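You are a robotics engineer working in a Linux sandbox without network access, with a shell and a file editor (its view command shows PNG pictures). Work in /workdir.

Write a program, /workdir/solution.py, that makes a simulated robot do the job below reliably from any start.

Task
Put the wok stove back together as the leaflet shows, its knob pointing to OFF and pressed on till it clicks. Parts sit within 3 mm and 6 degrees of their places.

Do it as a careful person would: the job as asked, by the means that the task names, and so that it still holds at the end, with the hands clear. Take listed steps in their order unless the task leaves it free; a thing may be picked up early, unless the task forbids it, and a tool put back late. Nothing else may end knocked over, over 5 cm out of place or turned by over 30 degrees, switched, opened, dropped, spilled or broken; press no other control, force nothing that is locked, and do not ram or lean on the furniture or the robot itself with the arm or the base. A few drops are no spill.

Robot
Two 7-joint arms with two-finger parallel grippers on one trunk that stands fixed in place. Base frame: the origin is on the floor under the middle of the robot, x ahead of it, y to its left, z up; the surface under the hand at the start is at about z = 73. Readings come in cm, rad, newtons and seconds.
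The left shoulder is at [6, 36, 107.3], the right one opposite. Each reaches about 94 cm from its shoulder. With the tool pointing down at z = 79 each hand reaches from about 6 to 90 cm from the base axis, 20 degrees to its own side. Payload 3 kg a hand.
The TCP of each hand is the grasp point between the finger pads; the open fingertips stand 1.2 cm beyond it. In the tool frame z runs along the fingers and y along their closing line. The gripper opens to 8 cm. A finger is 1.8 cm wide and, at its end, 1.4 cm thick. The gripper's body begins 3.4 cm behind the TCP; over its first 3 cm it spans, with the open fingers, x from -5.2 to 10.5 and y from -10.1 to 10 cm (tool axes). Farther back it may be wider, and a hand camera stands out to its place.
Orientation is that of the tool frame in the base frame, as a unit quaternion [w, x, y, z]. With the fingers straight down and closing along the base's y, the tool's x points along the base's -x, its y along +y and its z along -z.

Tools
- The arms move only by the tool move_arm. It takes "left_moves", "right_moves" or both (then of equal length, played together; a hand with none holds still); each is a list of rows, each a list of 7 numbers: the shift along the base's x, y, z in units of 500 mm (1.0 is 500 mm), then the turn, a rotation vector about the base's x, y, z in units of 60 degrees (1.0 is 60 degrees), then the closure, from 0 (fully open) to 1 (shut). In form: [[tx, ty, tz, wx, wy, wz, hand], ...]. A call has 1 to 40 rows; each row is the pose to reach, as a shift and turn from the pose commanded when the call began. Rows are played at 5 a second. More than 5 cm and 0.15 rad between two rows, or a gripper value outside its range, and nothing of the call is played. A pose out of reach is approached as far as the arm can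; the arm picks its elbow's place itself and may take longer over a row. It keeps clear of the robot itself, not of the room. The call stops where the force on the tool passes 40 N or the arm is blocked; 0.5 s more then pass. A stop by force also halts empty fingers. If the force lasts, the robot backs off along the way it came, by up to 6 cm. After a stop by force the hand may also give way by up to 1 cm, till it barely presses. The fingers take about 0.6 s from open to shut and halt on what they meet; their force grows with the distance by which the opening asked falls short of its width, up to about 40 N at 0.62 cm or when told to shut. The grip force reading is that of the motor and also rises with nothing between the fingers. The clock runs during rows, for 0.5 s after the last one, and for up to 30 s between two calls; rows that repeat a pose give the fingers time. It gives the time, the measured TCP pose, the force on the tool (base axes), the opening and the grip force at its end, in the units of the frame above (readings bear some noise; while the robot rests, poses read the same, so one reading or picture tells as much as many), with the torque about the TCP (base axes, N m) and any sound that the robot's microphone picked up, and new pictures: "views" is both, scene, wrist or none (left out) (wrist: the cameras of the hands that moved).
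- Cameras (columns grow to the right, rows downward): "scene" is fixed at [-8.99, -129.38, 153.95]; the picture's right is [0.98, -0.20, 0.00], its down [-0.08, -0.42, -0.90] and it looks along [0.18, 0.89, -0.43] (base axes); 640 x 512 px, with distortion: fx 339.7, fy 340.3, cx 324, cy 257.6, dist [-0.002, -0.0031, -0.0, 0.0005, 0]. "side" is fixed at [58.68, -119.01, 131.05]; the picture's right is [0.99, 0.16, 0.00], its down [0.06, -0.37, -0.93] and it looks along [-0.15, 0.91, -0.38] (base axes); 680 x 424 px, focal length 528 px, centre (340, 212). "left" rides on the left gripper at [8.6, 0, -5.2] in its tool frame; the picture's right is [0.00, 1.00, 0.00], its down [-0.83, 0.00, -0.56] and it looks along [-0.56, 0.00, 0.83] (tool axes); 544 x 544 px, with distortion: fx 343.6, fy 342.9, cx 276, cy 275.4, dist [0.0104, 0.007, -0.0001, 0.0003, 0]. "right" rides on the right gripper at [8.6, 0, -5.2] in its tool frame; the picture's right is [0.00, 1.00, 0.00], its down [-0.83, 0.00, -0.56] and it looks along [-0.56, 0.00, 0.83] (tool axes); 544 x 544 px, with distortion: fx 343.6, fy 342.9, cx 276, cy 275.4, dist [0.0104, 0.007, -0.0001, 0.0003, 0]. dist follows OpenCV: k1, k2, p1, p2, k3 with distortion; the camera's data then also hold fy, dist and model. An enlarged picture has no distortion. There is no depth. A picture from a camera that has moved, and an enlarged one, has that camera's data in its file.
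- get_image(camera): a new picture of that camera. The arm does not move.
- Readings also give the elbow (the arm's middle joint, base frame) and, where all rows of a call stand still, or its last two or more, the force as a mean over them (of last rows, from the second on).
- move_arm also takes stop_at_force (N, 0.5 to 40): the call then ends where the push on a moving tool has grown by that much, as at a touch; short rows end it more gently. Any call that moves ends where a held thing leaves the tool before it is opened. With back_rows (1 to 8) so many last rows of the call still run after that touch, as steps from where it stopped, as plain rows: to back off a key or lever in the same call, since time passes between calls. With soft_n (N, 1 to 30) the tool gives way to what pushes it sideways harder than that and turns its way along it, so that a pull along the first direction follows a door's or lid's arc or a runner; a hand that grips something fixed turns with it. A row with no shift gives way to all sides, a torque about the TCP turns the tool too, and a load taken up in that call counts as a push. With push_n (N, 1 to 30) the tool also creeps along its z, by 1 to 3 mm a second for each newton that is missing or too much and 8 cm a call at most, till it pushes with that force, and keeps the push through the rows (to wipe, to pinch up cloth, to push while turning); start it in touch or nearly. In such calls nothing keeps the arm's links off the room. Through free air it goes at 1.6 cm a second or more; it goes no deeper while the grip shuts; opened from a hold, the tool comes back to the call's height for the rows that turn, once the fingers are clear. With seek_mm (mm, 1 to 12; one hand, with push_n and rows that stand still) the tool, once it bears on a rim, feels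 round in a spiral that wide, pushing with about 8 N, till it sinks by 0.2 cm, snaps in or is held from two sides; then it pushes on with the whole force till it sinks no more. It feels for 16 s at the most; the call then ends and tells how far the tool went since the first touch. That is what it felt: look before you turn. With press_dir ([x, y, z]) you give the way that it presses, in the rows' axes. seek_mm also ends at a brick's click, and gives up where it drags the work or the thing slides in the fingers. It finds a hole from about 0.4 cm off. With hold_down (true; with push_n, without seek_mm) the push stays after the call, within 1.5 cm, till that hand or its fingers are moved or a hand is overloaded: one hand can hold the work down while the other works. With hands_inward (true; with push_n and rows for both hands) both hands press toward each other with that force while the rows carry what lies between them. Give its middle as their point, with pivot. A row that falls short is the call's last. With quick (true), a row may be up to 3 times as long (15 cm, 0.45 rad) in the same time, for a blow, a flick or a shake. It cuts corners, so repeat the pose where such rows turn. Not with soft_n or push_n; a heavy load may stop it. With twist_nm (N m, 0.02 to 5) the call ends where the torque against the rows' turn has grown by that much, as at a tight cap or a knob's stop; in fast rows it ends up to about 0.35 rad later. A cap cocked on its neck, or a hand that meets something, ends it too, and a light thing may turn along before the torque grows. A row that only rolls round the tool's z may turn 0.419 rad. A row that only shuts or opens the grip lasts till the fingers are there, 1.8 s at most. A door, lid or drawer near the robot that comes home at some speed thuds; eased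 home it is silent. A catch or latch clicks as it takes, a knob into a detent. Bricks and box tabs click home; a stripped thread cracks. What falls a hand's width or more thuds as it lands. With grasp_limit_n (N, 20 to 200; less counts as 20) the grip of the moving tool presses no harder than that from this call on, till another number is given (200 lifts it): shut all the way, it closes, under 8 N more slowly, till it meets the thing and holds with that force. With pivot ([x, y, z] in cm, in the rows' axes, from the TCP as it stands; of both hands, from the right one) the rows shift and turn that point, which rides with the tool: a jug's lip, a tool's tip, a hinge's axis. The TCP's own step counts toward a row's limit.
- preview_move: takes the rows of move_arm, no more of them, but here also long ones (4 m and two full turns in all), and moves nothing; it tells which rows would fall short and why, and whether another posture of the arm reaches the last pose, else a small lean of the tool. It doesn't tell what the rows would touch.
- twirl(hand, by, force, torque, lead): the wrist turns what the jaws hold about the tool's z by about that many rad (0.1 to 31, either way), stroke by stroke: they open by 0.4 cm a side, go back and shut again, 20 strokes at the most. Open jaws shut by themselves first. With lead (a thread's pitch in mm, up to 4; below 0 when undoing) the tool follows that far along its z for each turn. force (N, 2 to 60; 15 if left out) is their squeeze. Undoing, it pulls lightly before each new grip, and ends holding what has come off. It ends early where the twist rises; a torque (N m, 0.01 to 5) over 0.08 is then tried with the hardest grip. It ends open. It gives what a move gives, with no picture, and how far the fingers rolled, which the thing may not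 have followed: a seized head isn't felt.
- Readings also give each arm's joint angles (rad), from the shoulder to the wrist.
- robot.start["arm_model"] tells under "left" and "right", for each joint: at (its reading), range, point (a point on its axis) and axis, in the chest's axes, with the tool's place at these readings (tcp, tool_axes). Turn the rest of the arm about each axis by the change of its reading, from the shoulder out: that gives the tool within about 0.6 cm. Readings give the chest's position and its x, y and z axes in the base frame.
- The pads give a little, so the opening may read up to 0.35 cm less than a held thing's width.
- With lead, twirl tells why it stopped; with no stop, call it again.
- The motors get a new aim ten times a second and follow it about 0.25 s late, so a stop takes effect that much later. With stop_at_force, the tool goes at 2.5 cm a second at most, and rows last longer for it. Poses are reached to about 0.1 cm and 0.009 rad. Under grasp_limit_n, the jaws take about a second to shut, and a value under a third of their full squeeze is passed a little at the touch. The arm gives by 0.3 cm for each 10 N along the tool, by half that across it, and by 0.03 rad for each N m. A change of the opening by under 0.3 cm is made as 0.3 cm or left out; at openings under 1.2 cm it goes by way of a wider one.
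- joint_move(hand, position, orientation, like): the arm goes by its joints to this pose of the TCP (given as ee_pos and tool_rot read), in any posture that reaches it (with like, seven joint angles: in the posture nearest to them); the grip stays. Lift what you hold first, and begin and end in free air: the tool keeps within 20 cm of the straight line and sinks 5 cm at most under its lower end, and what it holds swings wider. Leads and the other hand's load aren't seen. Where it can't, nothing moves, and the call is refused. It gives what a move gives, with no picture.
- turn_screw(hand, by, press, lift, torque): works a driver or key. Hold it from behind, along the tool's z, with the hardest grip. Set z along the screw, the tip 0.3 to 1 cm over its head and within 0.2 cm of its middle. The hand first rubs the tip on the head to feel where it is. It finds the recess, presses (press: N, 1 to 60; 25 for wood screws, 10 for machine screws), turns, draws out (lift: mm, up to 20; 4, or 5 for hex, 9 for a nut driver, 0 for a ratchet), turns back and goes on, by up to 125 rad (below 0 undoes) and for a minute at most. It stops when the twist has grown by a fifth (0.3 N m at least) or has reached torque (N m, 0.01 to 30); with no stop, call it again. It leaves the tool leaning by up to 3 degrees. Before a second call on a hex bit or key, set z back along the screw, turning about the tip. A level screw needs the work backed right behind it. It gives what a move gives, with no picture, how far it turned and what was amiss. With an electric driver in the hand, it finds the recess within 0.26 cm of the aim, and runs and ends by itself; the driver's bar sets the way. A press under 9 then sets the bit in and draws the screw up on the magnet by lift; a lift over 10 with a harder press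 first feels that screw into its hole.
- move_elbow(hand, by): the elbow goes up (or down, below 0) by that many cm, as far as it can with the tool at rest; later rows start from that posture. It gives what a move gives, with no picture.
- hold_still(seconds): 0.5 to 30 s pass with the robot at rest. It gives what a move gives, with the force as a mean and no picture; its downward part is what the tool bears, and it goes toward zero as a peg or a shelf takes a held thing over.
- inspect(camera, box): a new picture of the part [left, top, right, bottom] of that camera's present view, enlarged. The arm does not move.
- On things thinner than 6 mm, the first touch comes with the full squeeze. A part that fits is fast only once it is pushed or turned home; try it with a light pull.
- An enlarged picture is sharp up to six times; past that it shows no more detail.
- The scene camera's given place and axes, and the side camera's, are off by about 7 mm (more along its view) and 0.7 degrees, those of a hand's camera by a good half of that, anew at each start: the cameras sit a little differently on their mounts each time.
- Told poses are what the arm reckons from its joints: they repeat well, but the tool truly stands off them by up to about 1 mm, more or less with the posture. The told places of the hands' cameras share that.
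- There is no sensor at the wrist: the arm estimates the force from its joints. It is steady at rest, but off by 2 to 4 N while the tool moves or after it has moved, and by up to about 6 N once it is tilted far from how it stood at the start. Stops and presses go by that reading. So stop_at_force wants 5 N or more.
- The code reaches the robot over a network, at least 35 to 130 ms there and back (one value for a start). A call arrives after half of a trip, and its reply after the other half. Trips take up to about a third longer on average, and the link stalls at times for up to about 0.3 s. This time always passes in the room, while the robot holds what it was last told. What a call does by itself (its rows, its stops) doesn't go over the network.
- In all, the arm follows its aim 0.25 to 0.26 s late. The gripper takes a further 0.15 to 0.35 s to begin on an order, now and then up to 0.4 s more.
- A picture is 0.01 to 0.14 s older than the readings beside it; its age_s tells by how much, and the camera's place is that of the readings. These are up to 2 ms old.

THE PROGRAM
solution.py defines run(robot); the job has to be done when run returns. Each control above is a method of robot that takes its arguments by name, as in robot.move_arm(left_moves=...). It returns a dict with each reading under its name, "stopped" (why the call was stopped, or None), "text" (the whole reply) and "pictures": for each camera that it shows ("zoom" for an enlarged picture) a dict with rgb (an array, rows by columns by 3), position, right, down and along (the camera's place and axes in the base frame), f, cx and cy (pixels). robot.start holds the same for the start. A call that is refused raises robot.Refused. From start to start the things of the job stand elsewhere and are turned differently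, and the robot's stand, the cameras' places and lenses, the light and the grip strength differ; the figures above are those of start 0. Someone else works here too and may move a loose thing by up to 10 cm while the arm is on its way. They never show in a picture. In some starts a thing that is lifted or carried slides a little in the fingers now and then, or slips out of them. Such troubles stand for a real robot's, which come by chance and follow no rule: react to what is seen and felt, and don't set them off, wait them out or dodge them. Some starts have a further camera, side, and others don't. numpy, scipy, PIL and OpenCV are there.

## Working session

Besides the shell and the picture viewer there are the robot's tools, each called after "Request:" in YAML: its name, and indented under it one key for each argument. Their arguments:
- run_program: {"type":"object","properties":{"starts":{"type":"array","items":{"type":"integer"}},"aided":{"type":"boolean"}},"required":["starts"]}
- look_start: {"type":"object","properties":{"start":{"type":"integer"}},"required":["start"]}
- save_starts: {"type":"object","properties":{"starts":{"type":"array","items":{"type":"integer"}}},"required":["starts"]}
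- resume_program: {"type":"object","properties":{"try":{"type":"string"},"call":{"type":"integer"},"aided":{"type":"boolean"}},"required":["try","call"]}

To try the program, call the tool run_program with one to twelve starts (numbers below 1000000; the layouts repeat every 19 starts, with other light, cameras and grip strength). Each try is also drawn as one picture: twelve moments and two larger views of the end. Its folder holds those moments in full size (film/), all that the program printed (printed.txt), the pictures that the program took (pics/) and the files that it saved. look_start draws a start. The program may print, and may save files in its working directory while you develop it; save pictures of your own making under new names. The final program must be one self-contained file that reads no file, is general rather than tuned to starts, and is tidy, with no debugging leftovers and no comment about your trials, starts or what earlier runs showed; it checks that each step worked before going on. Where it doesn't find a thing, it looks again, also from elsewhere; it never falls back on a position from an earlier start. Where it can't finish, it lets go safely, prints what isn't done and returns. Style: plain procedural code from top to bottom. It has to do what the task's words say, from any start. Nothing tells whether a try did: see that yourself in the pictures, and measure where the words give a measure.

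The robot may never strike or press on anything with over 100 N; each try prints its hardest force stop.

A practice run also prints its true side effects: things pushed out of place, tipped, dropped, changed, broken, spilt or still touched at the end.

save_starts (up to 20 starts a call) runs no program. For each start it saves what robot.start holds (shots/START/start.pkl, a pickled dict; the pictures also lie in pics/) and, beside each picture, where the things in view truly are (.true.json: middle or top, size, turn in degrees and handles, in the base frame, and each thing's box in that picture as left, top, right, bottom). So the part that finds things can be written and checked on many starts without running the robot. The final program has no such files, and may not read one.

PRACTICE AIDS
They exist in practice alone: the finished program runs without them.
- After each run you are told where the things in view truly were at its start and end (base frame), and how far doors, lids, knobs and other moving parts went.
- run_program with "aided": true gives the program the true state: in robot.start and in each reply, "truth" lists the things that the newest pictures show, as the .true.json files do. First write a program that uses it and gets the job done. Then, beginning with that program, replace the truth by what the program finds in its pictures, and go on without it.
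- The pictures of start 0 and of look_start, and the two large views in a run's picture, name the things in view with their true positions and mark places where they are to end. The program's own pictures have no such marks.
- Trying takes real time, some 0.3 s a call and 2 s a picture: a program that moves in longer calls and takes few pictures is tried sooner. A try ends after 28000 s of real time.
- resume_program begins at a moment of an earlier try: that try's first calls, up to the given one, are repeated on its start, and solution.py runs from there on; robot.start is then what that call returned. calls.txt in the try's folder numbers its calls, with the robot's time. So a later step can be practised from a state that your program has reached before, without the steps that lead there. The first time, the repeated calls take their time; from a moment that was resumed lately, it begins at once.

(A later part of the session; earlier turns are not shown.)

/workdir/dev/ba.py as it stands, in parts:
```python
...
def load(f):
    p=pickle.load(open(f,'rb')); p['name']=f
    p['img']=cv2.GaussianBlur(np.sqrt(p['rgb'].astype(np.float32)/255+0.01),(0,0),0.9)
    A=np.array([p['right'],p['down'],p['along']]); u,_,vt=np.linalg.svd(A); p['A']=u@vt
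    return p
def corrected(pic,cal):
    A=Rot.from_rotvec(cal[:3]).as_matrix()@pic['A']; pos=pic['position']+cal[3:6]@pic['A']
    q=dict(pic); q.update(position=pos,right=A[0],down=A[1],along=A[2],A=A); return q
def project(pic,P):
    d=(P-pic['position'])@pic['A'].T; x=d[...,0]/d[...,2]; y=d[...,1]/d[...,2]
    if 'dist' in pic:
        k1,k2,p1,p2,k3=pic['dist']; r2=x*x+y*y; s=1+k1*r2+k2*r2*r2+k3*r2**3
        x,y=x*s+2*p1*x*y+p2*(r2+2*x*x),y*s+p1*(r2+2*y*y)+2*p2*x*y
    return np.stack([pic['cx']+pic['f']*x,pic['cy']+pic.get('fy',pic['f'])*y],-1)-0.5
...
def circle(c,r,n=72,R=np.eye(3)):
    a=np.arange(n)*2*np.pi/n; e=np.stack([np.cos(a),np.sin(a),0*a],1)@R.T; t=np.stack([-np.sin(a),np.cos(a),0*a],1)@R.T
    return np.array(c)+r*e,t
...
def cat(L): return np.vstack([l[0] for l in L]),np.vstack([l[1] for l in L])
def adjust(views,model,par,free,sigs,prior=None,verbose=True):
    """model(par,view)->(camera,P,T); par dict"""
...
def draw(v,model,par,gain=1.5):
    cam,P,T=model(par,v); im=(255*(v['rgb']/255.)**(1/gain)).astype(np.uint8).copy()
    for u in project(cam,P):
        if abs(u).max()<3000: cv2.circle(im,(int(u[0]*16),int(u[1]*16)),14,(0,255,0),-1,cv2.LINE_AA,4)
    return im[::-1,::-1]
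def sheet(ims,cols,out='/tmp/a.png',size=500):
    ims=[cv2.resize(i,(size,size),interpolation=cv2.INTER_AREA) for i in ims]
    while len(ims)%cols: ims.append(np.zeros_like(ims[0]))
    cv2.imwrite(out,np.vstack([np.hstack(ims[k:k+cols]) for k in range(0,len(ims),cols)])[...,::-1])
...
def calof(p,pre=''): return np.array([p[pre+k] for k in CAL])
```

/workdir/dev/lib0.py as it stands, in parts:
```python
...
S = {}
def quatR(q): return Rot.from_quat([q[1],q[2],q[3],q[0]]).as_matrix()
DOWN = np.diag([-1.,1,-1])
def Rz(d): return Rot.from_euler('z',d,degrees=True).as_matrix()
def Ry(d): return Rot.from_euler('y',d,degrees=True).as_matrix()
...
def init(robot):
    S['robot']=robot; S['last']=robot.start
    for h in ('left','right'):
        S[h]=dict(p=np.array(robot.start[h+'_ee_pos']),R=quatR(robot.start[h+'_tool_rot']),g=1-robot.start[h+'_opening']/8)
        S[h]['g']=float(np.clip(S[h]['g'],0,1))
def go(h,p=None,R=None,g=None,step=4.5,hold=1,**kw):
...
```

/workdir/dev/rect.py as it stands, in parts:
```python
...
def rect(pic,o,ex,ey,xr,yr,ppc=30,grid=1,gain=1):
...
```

View /tmp/a.png

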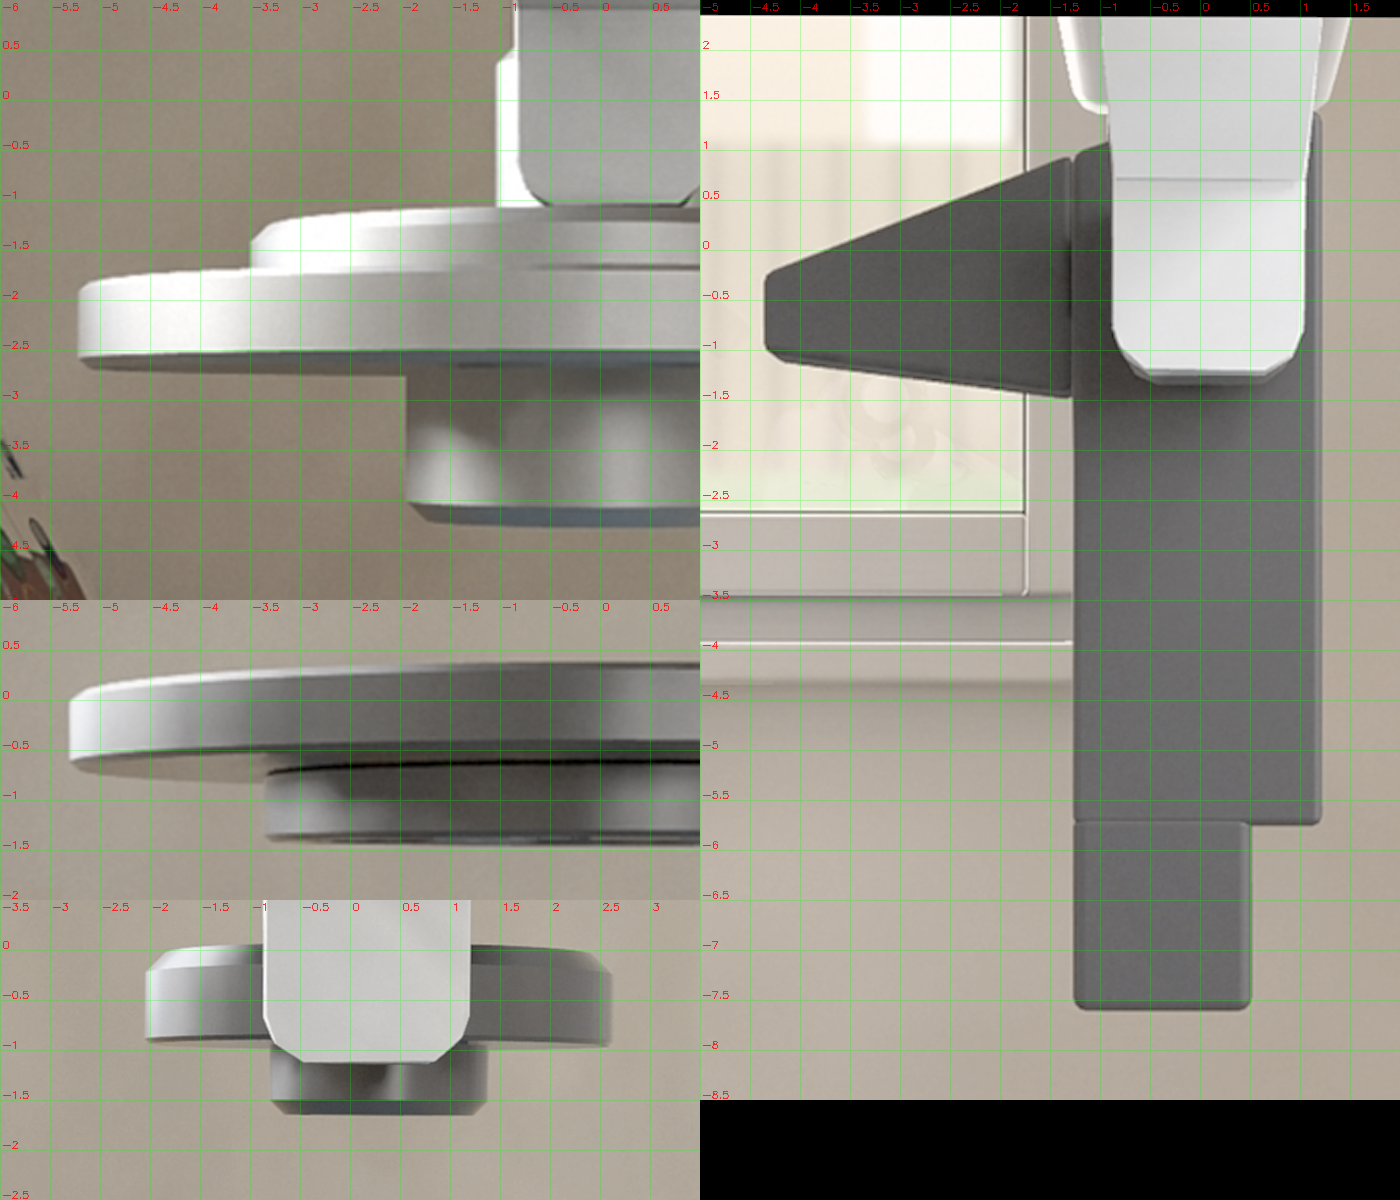

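```bash
cd /workdir; cat > dev/ba_sup.py <<'EOF'
import sys,glob; sys.path.insert(0,'/workdir/dev')
from ba import *
from rect import rect
from scipy.ndimage import maximum_filter
cl=calof(pickle.load(open('/workdir/dev/stove0L.pkl','rb'))); cr=calof(pickle.load(open('/workdir/dev/stove0.pkl','rb')))
L=lambda n,c: corrected(load('/workdir/runs/007_start0/%s.pkl'%n),c)
views=[L('drip_pan_%d'%k,cl) for k in range(3)]
circ=[(8.2,1.7),(7.8,1.7),(3.1,0.3)]
par=dict(x=78.1,y=34.7)
for k,(r,z) in enumerate(circ): par['r%d'%k]=r; par['z%d'%k]=z
def model(p,v): return (v,)+cat([circle([p['x'],p['y'],74.18+p['z%d'%k]],p['r%d'%k]) for k in range(len(circ))])
par=adjust(views,model,par,list(par),[0.2,0.15,0.1,0.05,0.03,0.02],verbose=False)
print({k:round(float(x),3) for k,x in par.items()})
ims=[draw(v,model,par) for v in views[:2]]
rs=np.arange(2,8.6,0.0125); zs=np.arange(2.5,-0.3,-0.0125); Rr,Zz=np.meshgrid(rs,zs); acc=0
for v in views:
    g=np.minimum(np.hypot(*[np.linalg.norm(cv2.Sobel(v['img'],cv2.CV_32F,*d),axis=2) for d in((1,0),(0,1))])/8,0.04)
    for t in np.arange(48)*2*np.pi/48:
        uv=project(v,np.stack([par['x']+Rr*np.cos(t),par['y']+Rr*np.sin(t),Zz+74.18],-1)).astype(np.float32)
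        acc=acc+cv2.remap(g,uv[...,0],uv[...,1],cv2.INTER_LINEAR)/48/3/0.04
pk=np.argwhere((maximum_filter(acc,5)==acc)&(acc>0.2)); pk=sorted(pk,key=lambda q:-acc[tuple(q)])[:12]
print([(round(float(rs[j]),2),round(float(zs[i]),2),round(float(acc[i,j]),2)) for i,j in pk])
a=rect(L('support_2',cl),[60.2-0.385,34.5-0.1,74.2],[1,0,0],[0,0,1],(-4.5,2.5),(4,10),100,0.5,2)
b=rect(L('holder_1',cl),[60.2-0.385,34.-0.1,76],[1,0,0],[0,1,0],(-2.5,2.5),(-2.5,2.5),100,0.5,1)
sheet(ims+[a,b],2,size=600)
EOF
python3 dev/ba_sup.py
```

```text
{'x': 78.05, 'y': 34.611, 'r0': 8.199, 'z0': 1.655, 'r1': 7.726, 'z1': 1.664, 'r2': 3.117, 'z2': 0.195}
[(3.23, 0.42, 0.9), (3.11, 0.2, 0.87), (8.19, 1.65, 0.85), (8.13, 1.72, 0.8), (7.71, 1.65, 0.71), (3.01, -0.03, 0.7), (7.69, 1.75, 0.69), (8.08, 1.36, 0.6), (8.09, 1.25, 0.58), (8.39, 0.95, 0.42), (8.21, 0.44, 0.41), (8.2, 0.4, 0.41)]
```

View /tmp/a.png

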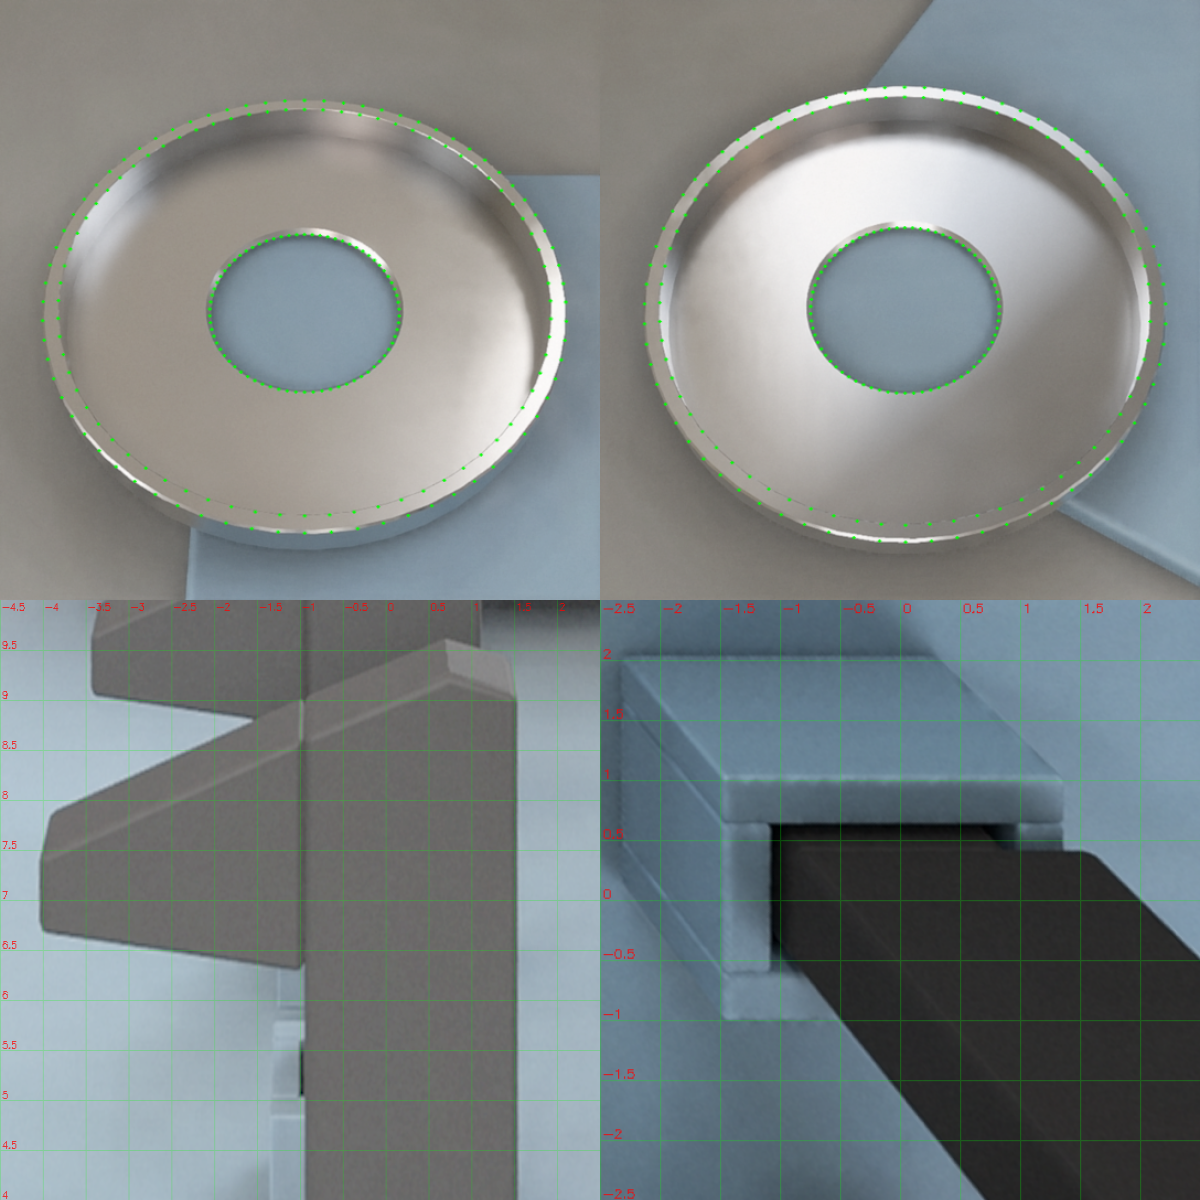

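```bash
cd /workdir
python3 - <<'EOF'
import sys; sys.path.insert(0,'/workdir/dev')
from ba import *
from lib0 import *
told=[[63.3,-2.03,104.98],[53.82,-2.07,98.76],[61.03,-7.97,101.56],[66.88,-13.29,102.3],[59.49,2.19,105.75],[69.22,-4.72,105.02]]
M=np.array([[0,1,0],[-0.8266,0,-0.5628],[-0.5628,0,0.8266]])
for k in range(6):
    v=load('runs/006_start0/st%d_full.pkl'%k); R=v['A'].T@M
    print(np.round((v['position']-told[k])@R,3), np.round(load('runs/006_start0/st%d_sp.pkl'%k)['position']-v['position'],2))
for s in range(8):
    st=pickle.load(open('shots/%d/start.pkl'%s,'rb'))
    for h in('left','right'):
        v=st['pictures'][h]; R=quatR(st[h+'_tool_rot']); A=np.array([v['right'],v['down'],v['along']])
        print(s,h,np.round((v['position']-st[h+'_ee_pos'])@R,2),np.round(A[2]@R,3),v['f'],v['cx'],v['cy'],v.get('dist'),v['rgb'].shape)
EOF
```

```text
[ 8.643 -0.031 -5.069] [ 0.01 -0.01  0.  ]
[ 8.66   0.011 -5.084] [0.01 0.   0.  ]
[ 8.656  0.033 -5.086] [-0.01  0.01  0.01]
[ 8.655  0.016 -5.082] [ 0.   -0.01  0.  ]
[ 8.605 -0.017 -5.076] [0.   0.   0.01]
[ 8.622  0.022 -5.074] [ 0.   -0.01 -0.01]
0 left [ 8.68 -0.1  -5.23] [-0.563  0.     0.827] 343.6 276.0 275.4 [ 0.0104  0.007  -0.0001  0.0003  0.    ] (544, 544, 3)
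0 right [ 8.66  0.   -5.1 ] [-0.562 -0.001  0.827] 343.6 276.0 275.4 [ 0.0104  0.007  -0.0001  0.0003  0.    ] (544, 544, 3)
1 left [ 8.5  -0.03 -5.25] [-0.564 -0.001  0.826] 343.6 276.0 275.4 [ 0.0104  0.007  -0.0001  0.0003  0.    ] (544, 544, 3)
1 right [ 8.65 -0.01 -5.01] [-0.564 -0.002  0.826] 343.6 276.0 275.4 [ 0.0104  0.007  -0.0001  0.0003  0.    ] (544, 544, 3)
2 left [ 8.74 -0.08 -5.25] [-0.563  0.001  0.827] 343.6 276.0 275.4 [ 0.0104  0.007  -0.0001  0.0003  0.    ] (544, 544, 3)
2 right [ 8.67  0.01 -5.07] [-0.562  0.001  0.827] 343.6 276.0 275.4 [ 0.0104  0.007  -0.0001  0.0003  0.    ] (544, 544, 3)
3 left [ 8.56 -0.13 -5.26] [-0.562  0.001  0.828] 343.6 276.0 275.4 [ 0.0104  0.007  -0.0001  0.0003  0.    ] (544, 544, 3)
3 right [ 8.67 -0.04 -5.02] [-0.562  0.001  0.827] 343.6 276.0 275.4 [ 0.0104  0.007  -0.0001  0.0003  0.    ] (544, 544, 3)
4 left [ 8.57 -0.12 -5.26] [-0.563  0.     0.826] 343.6 276.0 275.4 [ 0.0104  0.007  -0.0001  0.0003  0.    ] (544, 544, 3)
4 right [ 8.64 -0.04 -5.02] [-0.563  0.     0.826] 343.6 276.0 275.4 [ 0.0104  0.007  -0.0001  0.0003  0.    ] (544, 544, 3)
5 left [ 8.78 -0.04 -5.22] [-0.563  0.002  0.827] 343.6 276.0 275.4 [ 0.0104  0.007  -0.0001  0.0003  0.    ] (544, 544, 3)
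5 right [ 8.7   0.04 -5.  ] [-0.563  0.002  0.827] 343.6 276.0 275.4 [ 0.0104  0.007  -0.0001  0.0003  0.    ] (544, 544, 3)
6 left [ 8.71  0.08 -5.23] [-0.562  0.001  0.827] 343.6 276.0 275.4 [ 0.0104  0.007  -0.0001  0.0003  0.    ] (544, 544, 3)
6 right [ 8.61  0.02 -5.07] [-0.562 -0.     0.827] 343.6 276.0 275.4 [ 0.0104  0.007  -0.0001  0.0003  0.    ] (544, 544, 3)
7 left [ 8.72 -0.11 -5.26] [-0.561  0.     0.828] 343.6 276.0 275.4 [ 0.0104  0.007  -0.0001  0.0003  0.    ] (544, 544, 3)
7 right [ 8.65  0.   -5.07] [-0.561  0.     0.828] 343.6 276.0 275.4 [ 0.0104  0.007  -0.0001  0.0003  0.    ] (544, 544, 3)
```

```bash
cd /workdir; cat dev/lib0.py > solution.py; cat >> solution.py <<'EOF'
def err(r,h,p,R):
    Q=quatR(r[h+'_tool_rot']); e=np.array(r[h+'_ee_pos'])-p; w=Rot.from_matrix(Q@R.T).as_rotvec()
    return e,w
def show(tag,r,h,p,R):
    e,w=err(r,h,p,R); print(tag,'mm',np.round(e*10,1),'mrad',np.round(w*1000,1),'F',r[h+'_force'],r['stopped'])
def run(robot):
    init(robot); h='left'
    for p,R in ((np.array([62,5,92.]),Rz(45)@DOWN),(np.array([86,10,93.]),Rz(45)@Ry(-40)@DOWN),(np.array([80,3,88.]),Rz(-25)@Ry(-15)@DOWN)):
        r=go(h,p,R,hold=1); show('arrive',r,h,p,R); print(r[h+'_joint angles'])
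        r=go(h,hold=3); show('wait',r,h,p,R)
        for d in ([.03,0,0],[.03,0,0],[-.03,0,0],[-.03,0,0],[0,.03,0],[0,.03,0],[0,-.03,0],[0,-.03,0],[0,0,-.3],[0,0,-.3],[0,0,.6]):
            p=p+d; r=go(h,p,hold=1); show(str(d),r,h,p,R)
        for k in range(3):
            e,w=err(r,h,p,R)
            r=go(h,S[h]['p']-e,Rot.from_rotvec(-w).as_matrix()@S[h]['R'],hold=1); show('corr',r,h,p,R)
    go(h,[50,20,95],DOWN,g=1); go(h,[45,20,76]);
    p=np.array([45,20,74.6])
    for k in range(9):
        r=go(h,p,hold=1); show('down %.1f'%p[2],r,h,p,DOWN); p=p-[0,0,.1]
    r=go(h,[45,20,76]); r=go(h,[45,20,73.5],step=0.5,stop_at_force=8); print(r['text'],r.keys())
    go(h,[45,20,76]); r=go(h,[45,20,73.5],step=0.15,stop_at_force=8); print(r['text'][:500])
    go(h,[45,20,90])
    print(robot.preview_move(left_moves=[[0.9,-0.3,0,0,0,0,1]]))
EOF
```

```text
(no output)
```

Request:
run_program:
  starts: [0]

```text
start 0: the program ran to its end; ended at 74 s after 65 calls; force stops 0; side effects: none; picture: runs/008_start0/film.png
truly, at the start (base frame, cm): drip pan middle [78.1, 34.7, 75.0], turned -81.0 degrees; burner base middle [77.8, -22.5, 76.5], turned -90.0 degrees; flame ring middle [77.8, -35.5, 74.9], turned -90.0 degrees; ring cap middle [63.8, -35.5, 74.9], turned -90.0 degrees; burner crown middle [67.7, -23.9, 75.5], turned -13.0 degrees; centre cap middle [49.0, -16.9, 74.0], turned 98.0 degrees; wok support middle [58.6, 34.0, 78.8], turned 0.0 degrees; wok support middle [58.6, 28.5, 78.8], turned 0.0 degrees; wok support middle [58.6, 23.0, 78.8], turned 0.0 degrees; wok support middle [58.6, 17.5, 78.8], turned 0.0 degrees; gas knob middle [46.9, -31.5, 74.2], turned 93.0 degrees; wok stove middle [67.9, -2.0, 78.6], turned -90.0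 degrees; stove leaflet middle [94.3, -32.0, 86.3], turned -90.0 degrees; blue draining board middle [67.3, -2.0, 74.5], turned -90.0 degrees
truly, at the end (base frame, cm): drip pan middle [78.1, 34.7, 75.0], turned -81.0 degrees; burner base middle [77.8, -22.5, 76.5], turned -90.0 degrees; flame ring middle [77.8, -35.5, 74.9], turned -90.0 degrees; ring cap middle [63.8, -35.5, 74.9], turned -90.0 degrees; burner crown middle [67.7, -23.9, 75.5], turned -13.0 degrees; centre cap middle [49.0, -16.9, 74.0], turned 98.0 degrees; wok support middle [58.6, 34.0, 78.8], turned 0.0 degrees; wok support middle [58.6, 28.5, 78.8], turned 0.0 degrees; wok support middle [58.6, 23.0, 78.8], turned 0.0 degrees; wok support middle [58.6, 17.5, 78.8], turned 0.0 degrees; gas knob middle [46.9, -31.5, 74.2], turned 93.0 degrees; wok stove middle [67.9, -2.0, 78.6], turned -90.0 degrees; blue draining board middle [67.3, -2.0, 74.5], turned -90.0 degrees; stove leaflet middle [94.3, -32.0, 86.3], turned -90.0 degrees
ft hand): the force on the tool changed by as much as was asked; the commanded pose now lies on the row's line, as far along as the tool got
clock: 67.8
left_ee_pos: [45.02, 19.98, 74.24]
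left_tool_rot: [-0.001, -0.001, 1.0, -0.001]
left_force: [-1.6, 3.3, 2.5]
left_moment: [-0.34, -0.19, 0.04]
left_opening: 0.0
left_grip_force: 31.2
left_joint angles: [0.143, 0.459, 0.147, 2.566, -0.476, 0.138, 0.749]
left_elbow: [26.88, 31.8, 131.99]
right_ee_pos: [64.33, -26.97, 103.7]
right_tool_rot: [0.001, 0.0, 1.0, 0.001]
right_force: [-0.8, 0.3, -2.4]
right_moment: [0.07, -0.13, -0.13]
right_opening: 7.99
right_grip_force: 0.1
right_joint angles: [0.094, 0.157, 0.061, 1.96, -0.01, 1.025, 0.159]
right_elbow: [19.0, -34.32, 137.19]
left joints allow a turn about the tool's z of: [4.887, -2.443]
chest position: [-0.01, 0.0, 107.31]
chest axes: [[1.0, 0.0, 0.0], [0.0, 1.0, 0.0], [0.0, 0.0, 1.0]]
stopped in row 5 (left hand): the force on the tool changed by as much as was asked; the commanded pose now lies on the row's line, as far along as the tool got dict_keys(['stopped', 'text', 'clock', 'left_ee_pos', 'left_tool_rot', 'left_force', 'left_moment', 'left_opening', 'left_grip_force', 'left_joint angles', 'left_elbow', 'right_ee_pos', 'right_tool_rot', 'right_force', 'right_moment', 'right_opening', 'right_grip_force', 'right_joint angles', 'right_elbow', "left joints allow a turn about the tool's z of", 'chest position', 'chest axes', 'stopped in row 5 (left hand)', 'pictures'])
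stopped stopped in row 15 (left hand): the force on the tool changed by as much as was asked; the commanded pose now lies on the row's line, as far along as the tool got
clock: 72.4
left_ee_pos: [45.06, 20.01, 74.23]
left_tool_rot: [-0.001, -0.001, 1.0, -0.001]
left_force: [-1.8, 3.2, 1.3]
left_moment: [-0.46, -0.18, -0.06]
left_opening: 0.0
left_grip_force: 31.7
left_joint angles: [0.145, 0.459, 0.145, 2.566, -0.473, 0.138, 0.745]
left_elbow: [26.89, 31.69, 131.99]
right_ee_pos: [64.33, -26.97, 103.69]
right_tool_rot: [0.001, 0.0, 1.0, 0.001]
right_force: [0.2, 0.4, -2.4]
right_moment: [0.0, 0.08, -0.11]
right_opening: 7.99
right_grip_force: 0.1
right_joint ang
{'stopped': None, 'text': 'left hand would fall short: row 1 (row 1: the arm is stretched; short by 8.9 cm and 0.0 rad; no clear posture reaches the last pose from here)', 'left hand would fall short': 'row 1 (row 1: the arm is stretched; short by 8.9 cm and 0.0 rad; no clear posture reaches the last pose from here)', 'pictures': {}}
```

```bash
cd /workdir; cat runs/008*/printed.txt
```

```text
arrive mm [-0.1 -0.3 -0.4] mrad [-0.8  1.8 -4. ] F [-1.2, 2.7, 0.7] None
[0.365, 0.454, 0.154, 1.854, -0.089, 0.841, 1.344]
wait mm [-0.2 -0.4 -0.2] mrad [-1.8 -0.8 -4. ] F [-1.0, 2.7, 0.7] None
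[0.03, 0, 0] mm [-0.5 -0.4 -0.2] mrad [-1.8 -0.8 -4. ] F [-1.1, 3.1, 0.6] None
[0.03, 0, 0] mm [ 0.2 -0.3 -0.1] mrad [-1.8 -0.8 -4. ] F [-1.8, 2.7, 0.3] None
[-0.03, 0, 0] mm [ 0.5 -0.3 -0.1] mrad [-1.8 -0.8 -4. ] F [-1.7, 2.3, 0.3] None
[-0.03, 0, 0] mm [-0.3 -0.1  0. ] mrad [-1.8 -0.8 -4. ] F [-1.1, 2.3, 0.7] None
[0, 0.03, 0] mm [-0.3 -0.4 -0.1] mrad [-1.8 -0.8 -4. ] F [-1.3, 2.5, 0.5] None
[0, 0.03, 0] mm [-0.3 -0.7 -0.1] mrad [-1.8 -0.8 -4. ] F [-1.2, 2.4, 0.6] None
[0, -0.03, 0] mm [-0.3 -0.4 -0.1] mrad [-1.8 -0.8 -4. ] F [-1.5, 2.3, 0.8] None
[0, -0.03, 0] mm [-0.3 -0.1 -0.1] mrad [-1.8 -0.8 -4. ] F [-1.3, 2.1, 0.9] None
[0, 0, -0.3] mm [-0.3 -0.4 -0.4] mrad [ 0.  0. -4.] F [-1.4, 1.7, 2.0] None
[0, 0, -0.3] mm [ 0.  -0.1  0.5] mrad [-1.8 -0.8 -4. ] F [-1.9, 2.6, 1.9] None
[0, 0, 0.6] mm [ 0.  -0.4 -0.3] mrad [-1.8 -0.8 -4. ] F [-1.8, 2.9, -0.2] None
corr mm [ 0.  -0.4 -0.3] mrad [-1.1 -2.6  5. ] F [-2.1, 3.0, -0.4] None
corr mm [0.1 0.7 0.9] mrad [ 1.4  7.1 -3.2] F [-1.3, 3.0, -0.3] None
corr mm [ 0.1 -0.1  0.1] mrad [-1.8 -0.8  5. ] F [-0.6, 3.2, -0.5] None
arrive mm [ 0.4  0.4 -0.2] mrad [-1.1  4.2 -1.1] F [-0.9, 5.1, 0.5] None
[0.525, 1.093, -0.209, 0.86, -0.553, 1.021, 1.489]
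wait mm [0.4 0.  0.3] mrad [-2.1  1.8 -2. ] F [-0.8, 5.1, 1.1] None
[0.03, 0, 0] mm [0.1 0.  0.3] mrad [-2.1  1.8 -2. ] F [-0.8, 5.1, 1.3] None
[0.03, 0, 0] mm [-0.2  0.   0.3] mrad [-2.1  1.8 -2. ] F [-0.6, 5.1, 1.2] None
[-0.03, 0, 0] mm [0.1 0.  0.3] mrad [-2.1  1.8 -2. ] F [-0.8, 4.9, 1.1] None
[-0.03, 0, 0] mm [0.4 0.  0.3] mrad [-2.1  1.8 -2. ] F [-0.9, 4.9, 1.1] None
[0, 0.03, 0] mm [ 0.4 -0.3  0.3] mrad [-2.1  1.8 -2. ] F [-0.9, 5.2, 1.2] None
[0, 0.03, 0] mm [ 0.4 -0.6  0.3] mrad [-2.1  1.8 -2. ] F [-0.9, 5.1, 1.1] None
[0, -0.03, 0] mm [ 0.4 -0.3  0.3] mrad [-2.1  1.8 -2. ] F [-1.0, 5.0, 1.0] None
[0, -0.03, 0] mm [0.4 0.  0.3] mrad [-2.1  1.8 -2. ] F [-0.9, 5.1, 1.1] None
[0, 0, -0.3] mm [ 0.3  0.1 -0.1] mrad [-2.1  1.8 -2. ] F [-0.8, 3.5, 2.2] None
[0, 0, -0.3] mm [ 0.3 -0.1 -0.4] mrad [-2.1  1.8 -2. ] F [0.4, 4.0, 2.6] None
[0, 0, 0.6] mm [0.6 0.1 0.2] mrad [-3.4  3.2  0. ] F [0.0, 3.8, 1.4] None
corr mm [-0.8 -0.6  0.2] mrad [ 6.2 -1.7 -1.9] F [-1.5, 4.7, -0.1] None
corr mm [ 0.4  0.3 -0.7] mrad [-2.7  1.5 -0.2] F [-2.8, 4.5, -0.3] None
corr mm [0.4 0.2 0.5] mrad [-3.8  1.  -2.6] F [-2.7, 4.1, -0.4] None
arrive mm [-0.2 -0.2 -0.2] mrad [-1.6 -0.8 -0.9] F [-0.4, 3.3, 1.5] None
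[0.183, 0.972, 0.353, 1.192, -0.386, 0.771, 0.159]
wait mm [-0.1 -0.2  0.1] mrad [-2.3 -2.7  1.1] F [-0.2, 3.4, 1.7] None
[0.03, 0, 0] mm [-0.4 -0.2  0.1] mrad [-2.3 -2.7  1.1] F [-0.2, 3.2, 1.3] None
[0.03, 0, 0] mm [ 0.3 -0.6 -0.2] mrad [-2.3 -2.7  1.1] F [-0.2, 3.4, 1.1] None
[-0.03, 0, 0] mm [ 0.7 -0.5  0. ] mrad [-2.3 -2.7  1.1] F [0.0, 3.4, 1.1] None
[-0.03, 0, 0] mm [0.  0.  0.2] mrad [-2.3 -2.7  1.1] F [0.1, 2.8, 1.8] None
[0, 0.03, 0] mm [ 0.  -0.4  0.1] mrad [-2.3 -2.7  1.1] F [-0.2, 2.9, 1.5] None
[0, 0.03, 0] mm [ 0.  -0.7  0.2] mrad [-2.3 -2.7  1.1] F [-0.1, 2.9, 1.8] None
[0, -0.03, 0] mm [ 0.  -0.4  0.2] mrad [-2.3 -2.7  1.1] F [0.1, 2.9, 1.5] None
[0, -0.03, 0] mm [ 0.  -0.1  0.2] mrad [-2.3 -2.7  1.1] F [0.2, 3.0, 1.7] None
[0, 0, -0.3] mm [-0.2 -0.4  0.1] mrad [-2.3 -2.7  1.1] F [0.4, 3.7, 2.4] None
[0, 0, -0.3] mm [ 0.  -0.3 -0.1] mrad [-2.3 -2.7  1.1] F [-0.7, 4.9, 1.8] None
[0, 0, 0.6] mm [-0.3  0.   0.2] mrad [-2.3 -2.7  1.1] F [-1.7, 3.7, 1.3] None
corr mm [-0.3 -0.1  0.1] mrad [-2.3 -2.7  1.1] F [-1.4, 3.4, 1.2] None
corr mm [ 1.  -0.4  0. ] mrad [7.2 3.4 1.9] F [-1.1, 2.8, 0.3] None
corr mm [-0.1  0.   0.2] mrad [-0.1  7.   0.8] F [-2.1, 0.9, 1.6] None
down 74.6 mm [-0.1 -0.2  0.1] mrad [-2.  4.  0.] F [-1.7, 3.1, 3.8] None
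down 74.5 mm [ 0.1 -0.3  0.3] mrad [-2.  2.  2.] F [-0.9, 3.8, 3.6] None
down 74.4 mm [-0.1 -0.4  0.4] mrad [-2.  2.  2.] F [-1.2, 3.8, 4.3] None
down 74.3 mm [-0.1 -0.4  0.2] mrad [-2.  2.  2.] F [-0.3, 3.5, 3.8] None
down 74.2 mm [-0.1  0.   0.5] mrad [-2.  2.  2.] F [-0.4, 3.0, 2.5] None
down 74.1 mm [-0.1 -0.1  1.4] mrad [0. 2. 2.] F [-1.5, 3.2, 5.3] None
down 74.0 mm [-0.1 -0.1  2.4] mrad [0. 0. 2.] F [-2.5, 3.2, 8.0] None
down 73.9 mm [-0.1 -0.1  3.4] mrad [0. 0. 2.] F [-3.3, 3.8, 11.0] None
down 73.8 mm [-0.1 -0.1  4.4] mrad [0. 0. 2.] F [-3.8, 4.1, 13.6] None
stopped stopped in row 5 (left hand): the force on the tool changed by as much as was asked; the commanded pose now lies on the row's line, as far along as the tool got
clock: 67.8
left_ee_pos: [45.02, 19.98, 74.24]
left_tool_rot: [-0.001, -0.001, 1.0, -0.001]
left_force: [-1.6, 3.3, 2.5]
left_moment: [-0.34, -0.19, 0.04]
left_opening: 0.0
left_grip_force: 31.2
left_joint angles: [0.143, 0.459, 0.147, 2.566, -0.476, 0.138, 0.749]
left_elbow: [26.88, 31.8, 131.99]
right_ee_pos: [64.33, -26.97, 103.7]
right_tool_rot: [0.001, 0.0, 1.0, 0.001]
right_force: [-0.8, 0.3, -2.4]
right_moment: [0.07, -0.13, -0.13]
right_opening: 7.99
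right_grip_force: 0.1
right_joint angles: [0.094, 0.157, 0.061, 1.96, -0.01, 1.025, 0.159]
right_elbow: [19.0, -34.32, 137.19]
left joints allow a turn about the tool's z of: [4.887, -2.443]
chest position: [-0.01, 0.0, 107.31]
chest axes: [[1.0, 0.0, 0.0], [0.0, 1.0, 0.0], [0.0, 0.0, 1.0]]
stopped in row 5 (left hand): the force on the tool changed by as much as was asked; the commanded pose now lies on the row's line, as far along as the tool got dict_keys(['stopped', 'text', 'clock', 'left_ee_pos', 'left_tool_rot', 'left_force', 'left_moment', 'left_opening', 'left_grip_force', 'left_joint angles', 'left_elbow', 'right_ee_pos', 'right_tool_rot', 'right_force', 'right_moment', 'right_opening', 'right_grip_force', 'right_joint angles', 'right_elbow', "left joints allow a turn about the tool's z of", 'chest position', 'chest axes', 'stopped in row 5 (left hand)', 'pictures'])
stopped stopped in row 15 (left hand): the force on the tool changed by as much as was asked; the commanded pose now lies on the row's line, as far along as the tool got
clock: 72.4
left_ee_pos: [45.06, 20.01, 74.23]
left_tool_rot: [-0.001, -0.001, 1.0, -0.001]
left_force: [-1.8, 3.2, 1.3]
left_moment: [-0.46, -0.18, -0.06]
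left_opening: 0.0
left_grip_force: 31.7
left_joint angles: [0.145, 0.459, 0.145, 2.566, -0.473, 0.138, 0.745]
left_elbow: [26.89, 31.69, 131.99]
right_ee_pos: [64.33, -26.97, 103.69]
right_tool_rot: [0.001, 0.0, 1.0, 0.001]
right_force: [0.2, 0.4, -2.4]
right_moment: [0.0, 0.08, -0.11]
right_opening: 7.99
right_grip_force: 0.1
right_joint ang
{'stopped': None, 'text': 'left hand would fall short: row 1 (row 1: the arm is stretched; short by 8.9 cm and 0.0 rad; no clear posture reaches the last pose from here)', 'left hand would fall short': 'row 1 (row 1: the arm is stretched; short by 8.9 cm and 0.0 rad; no clear posture reaches the last pose from here)', 'pictures': {}}
```

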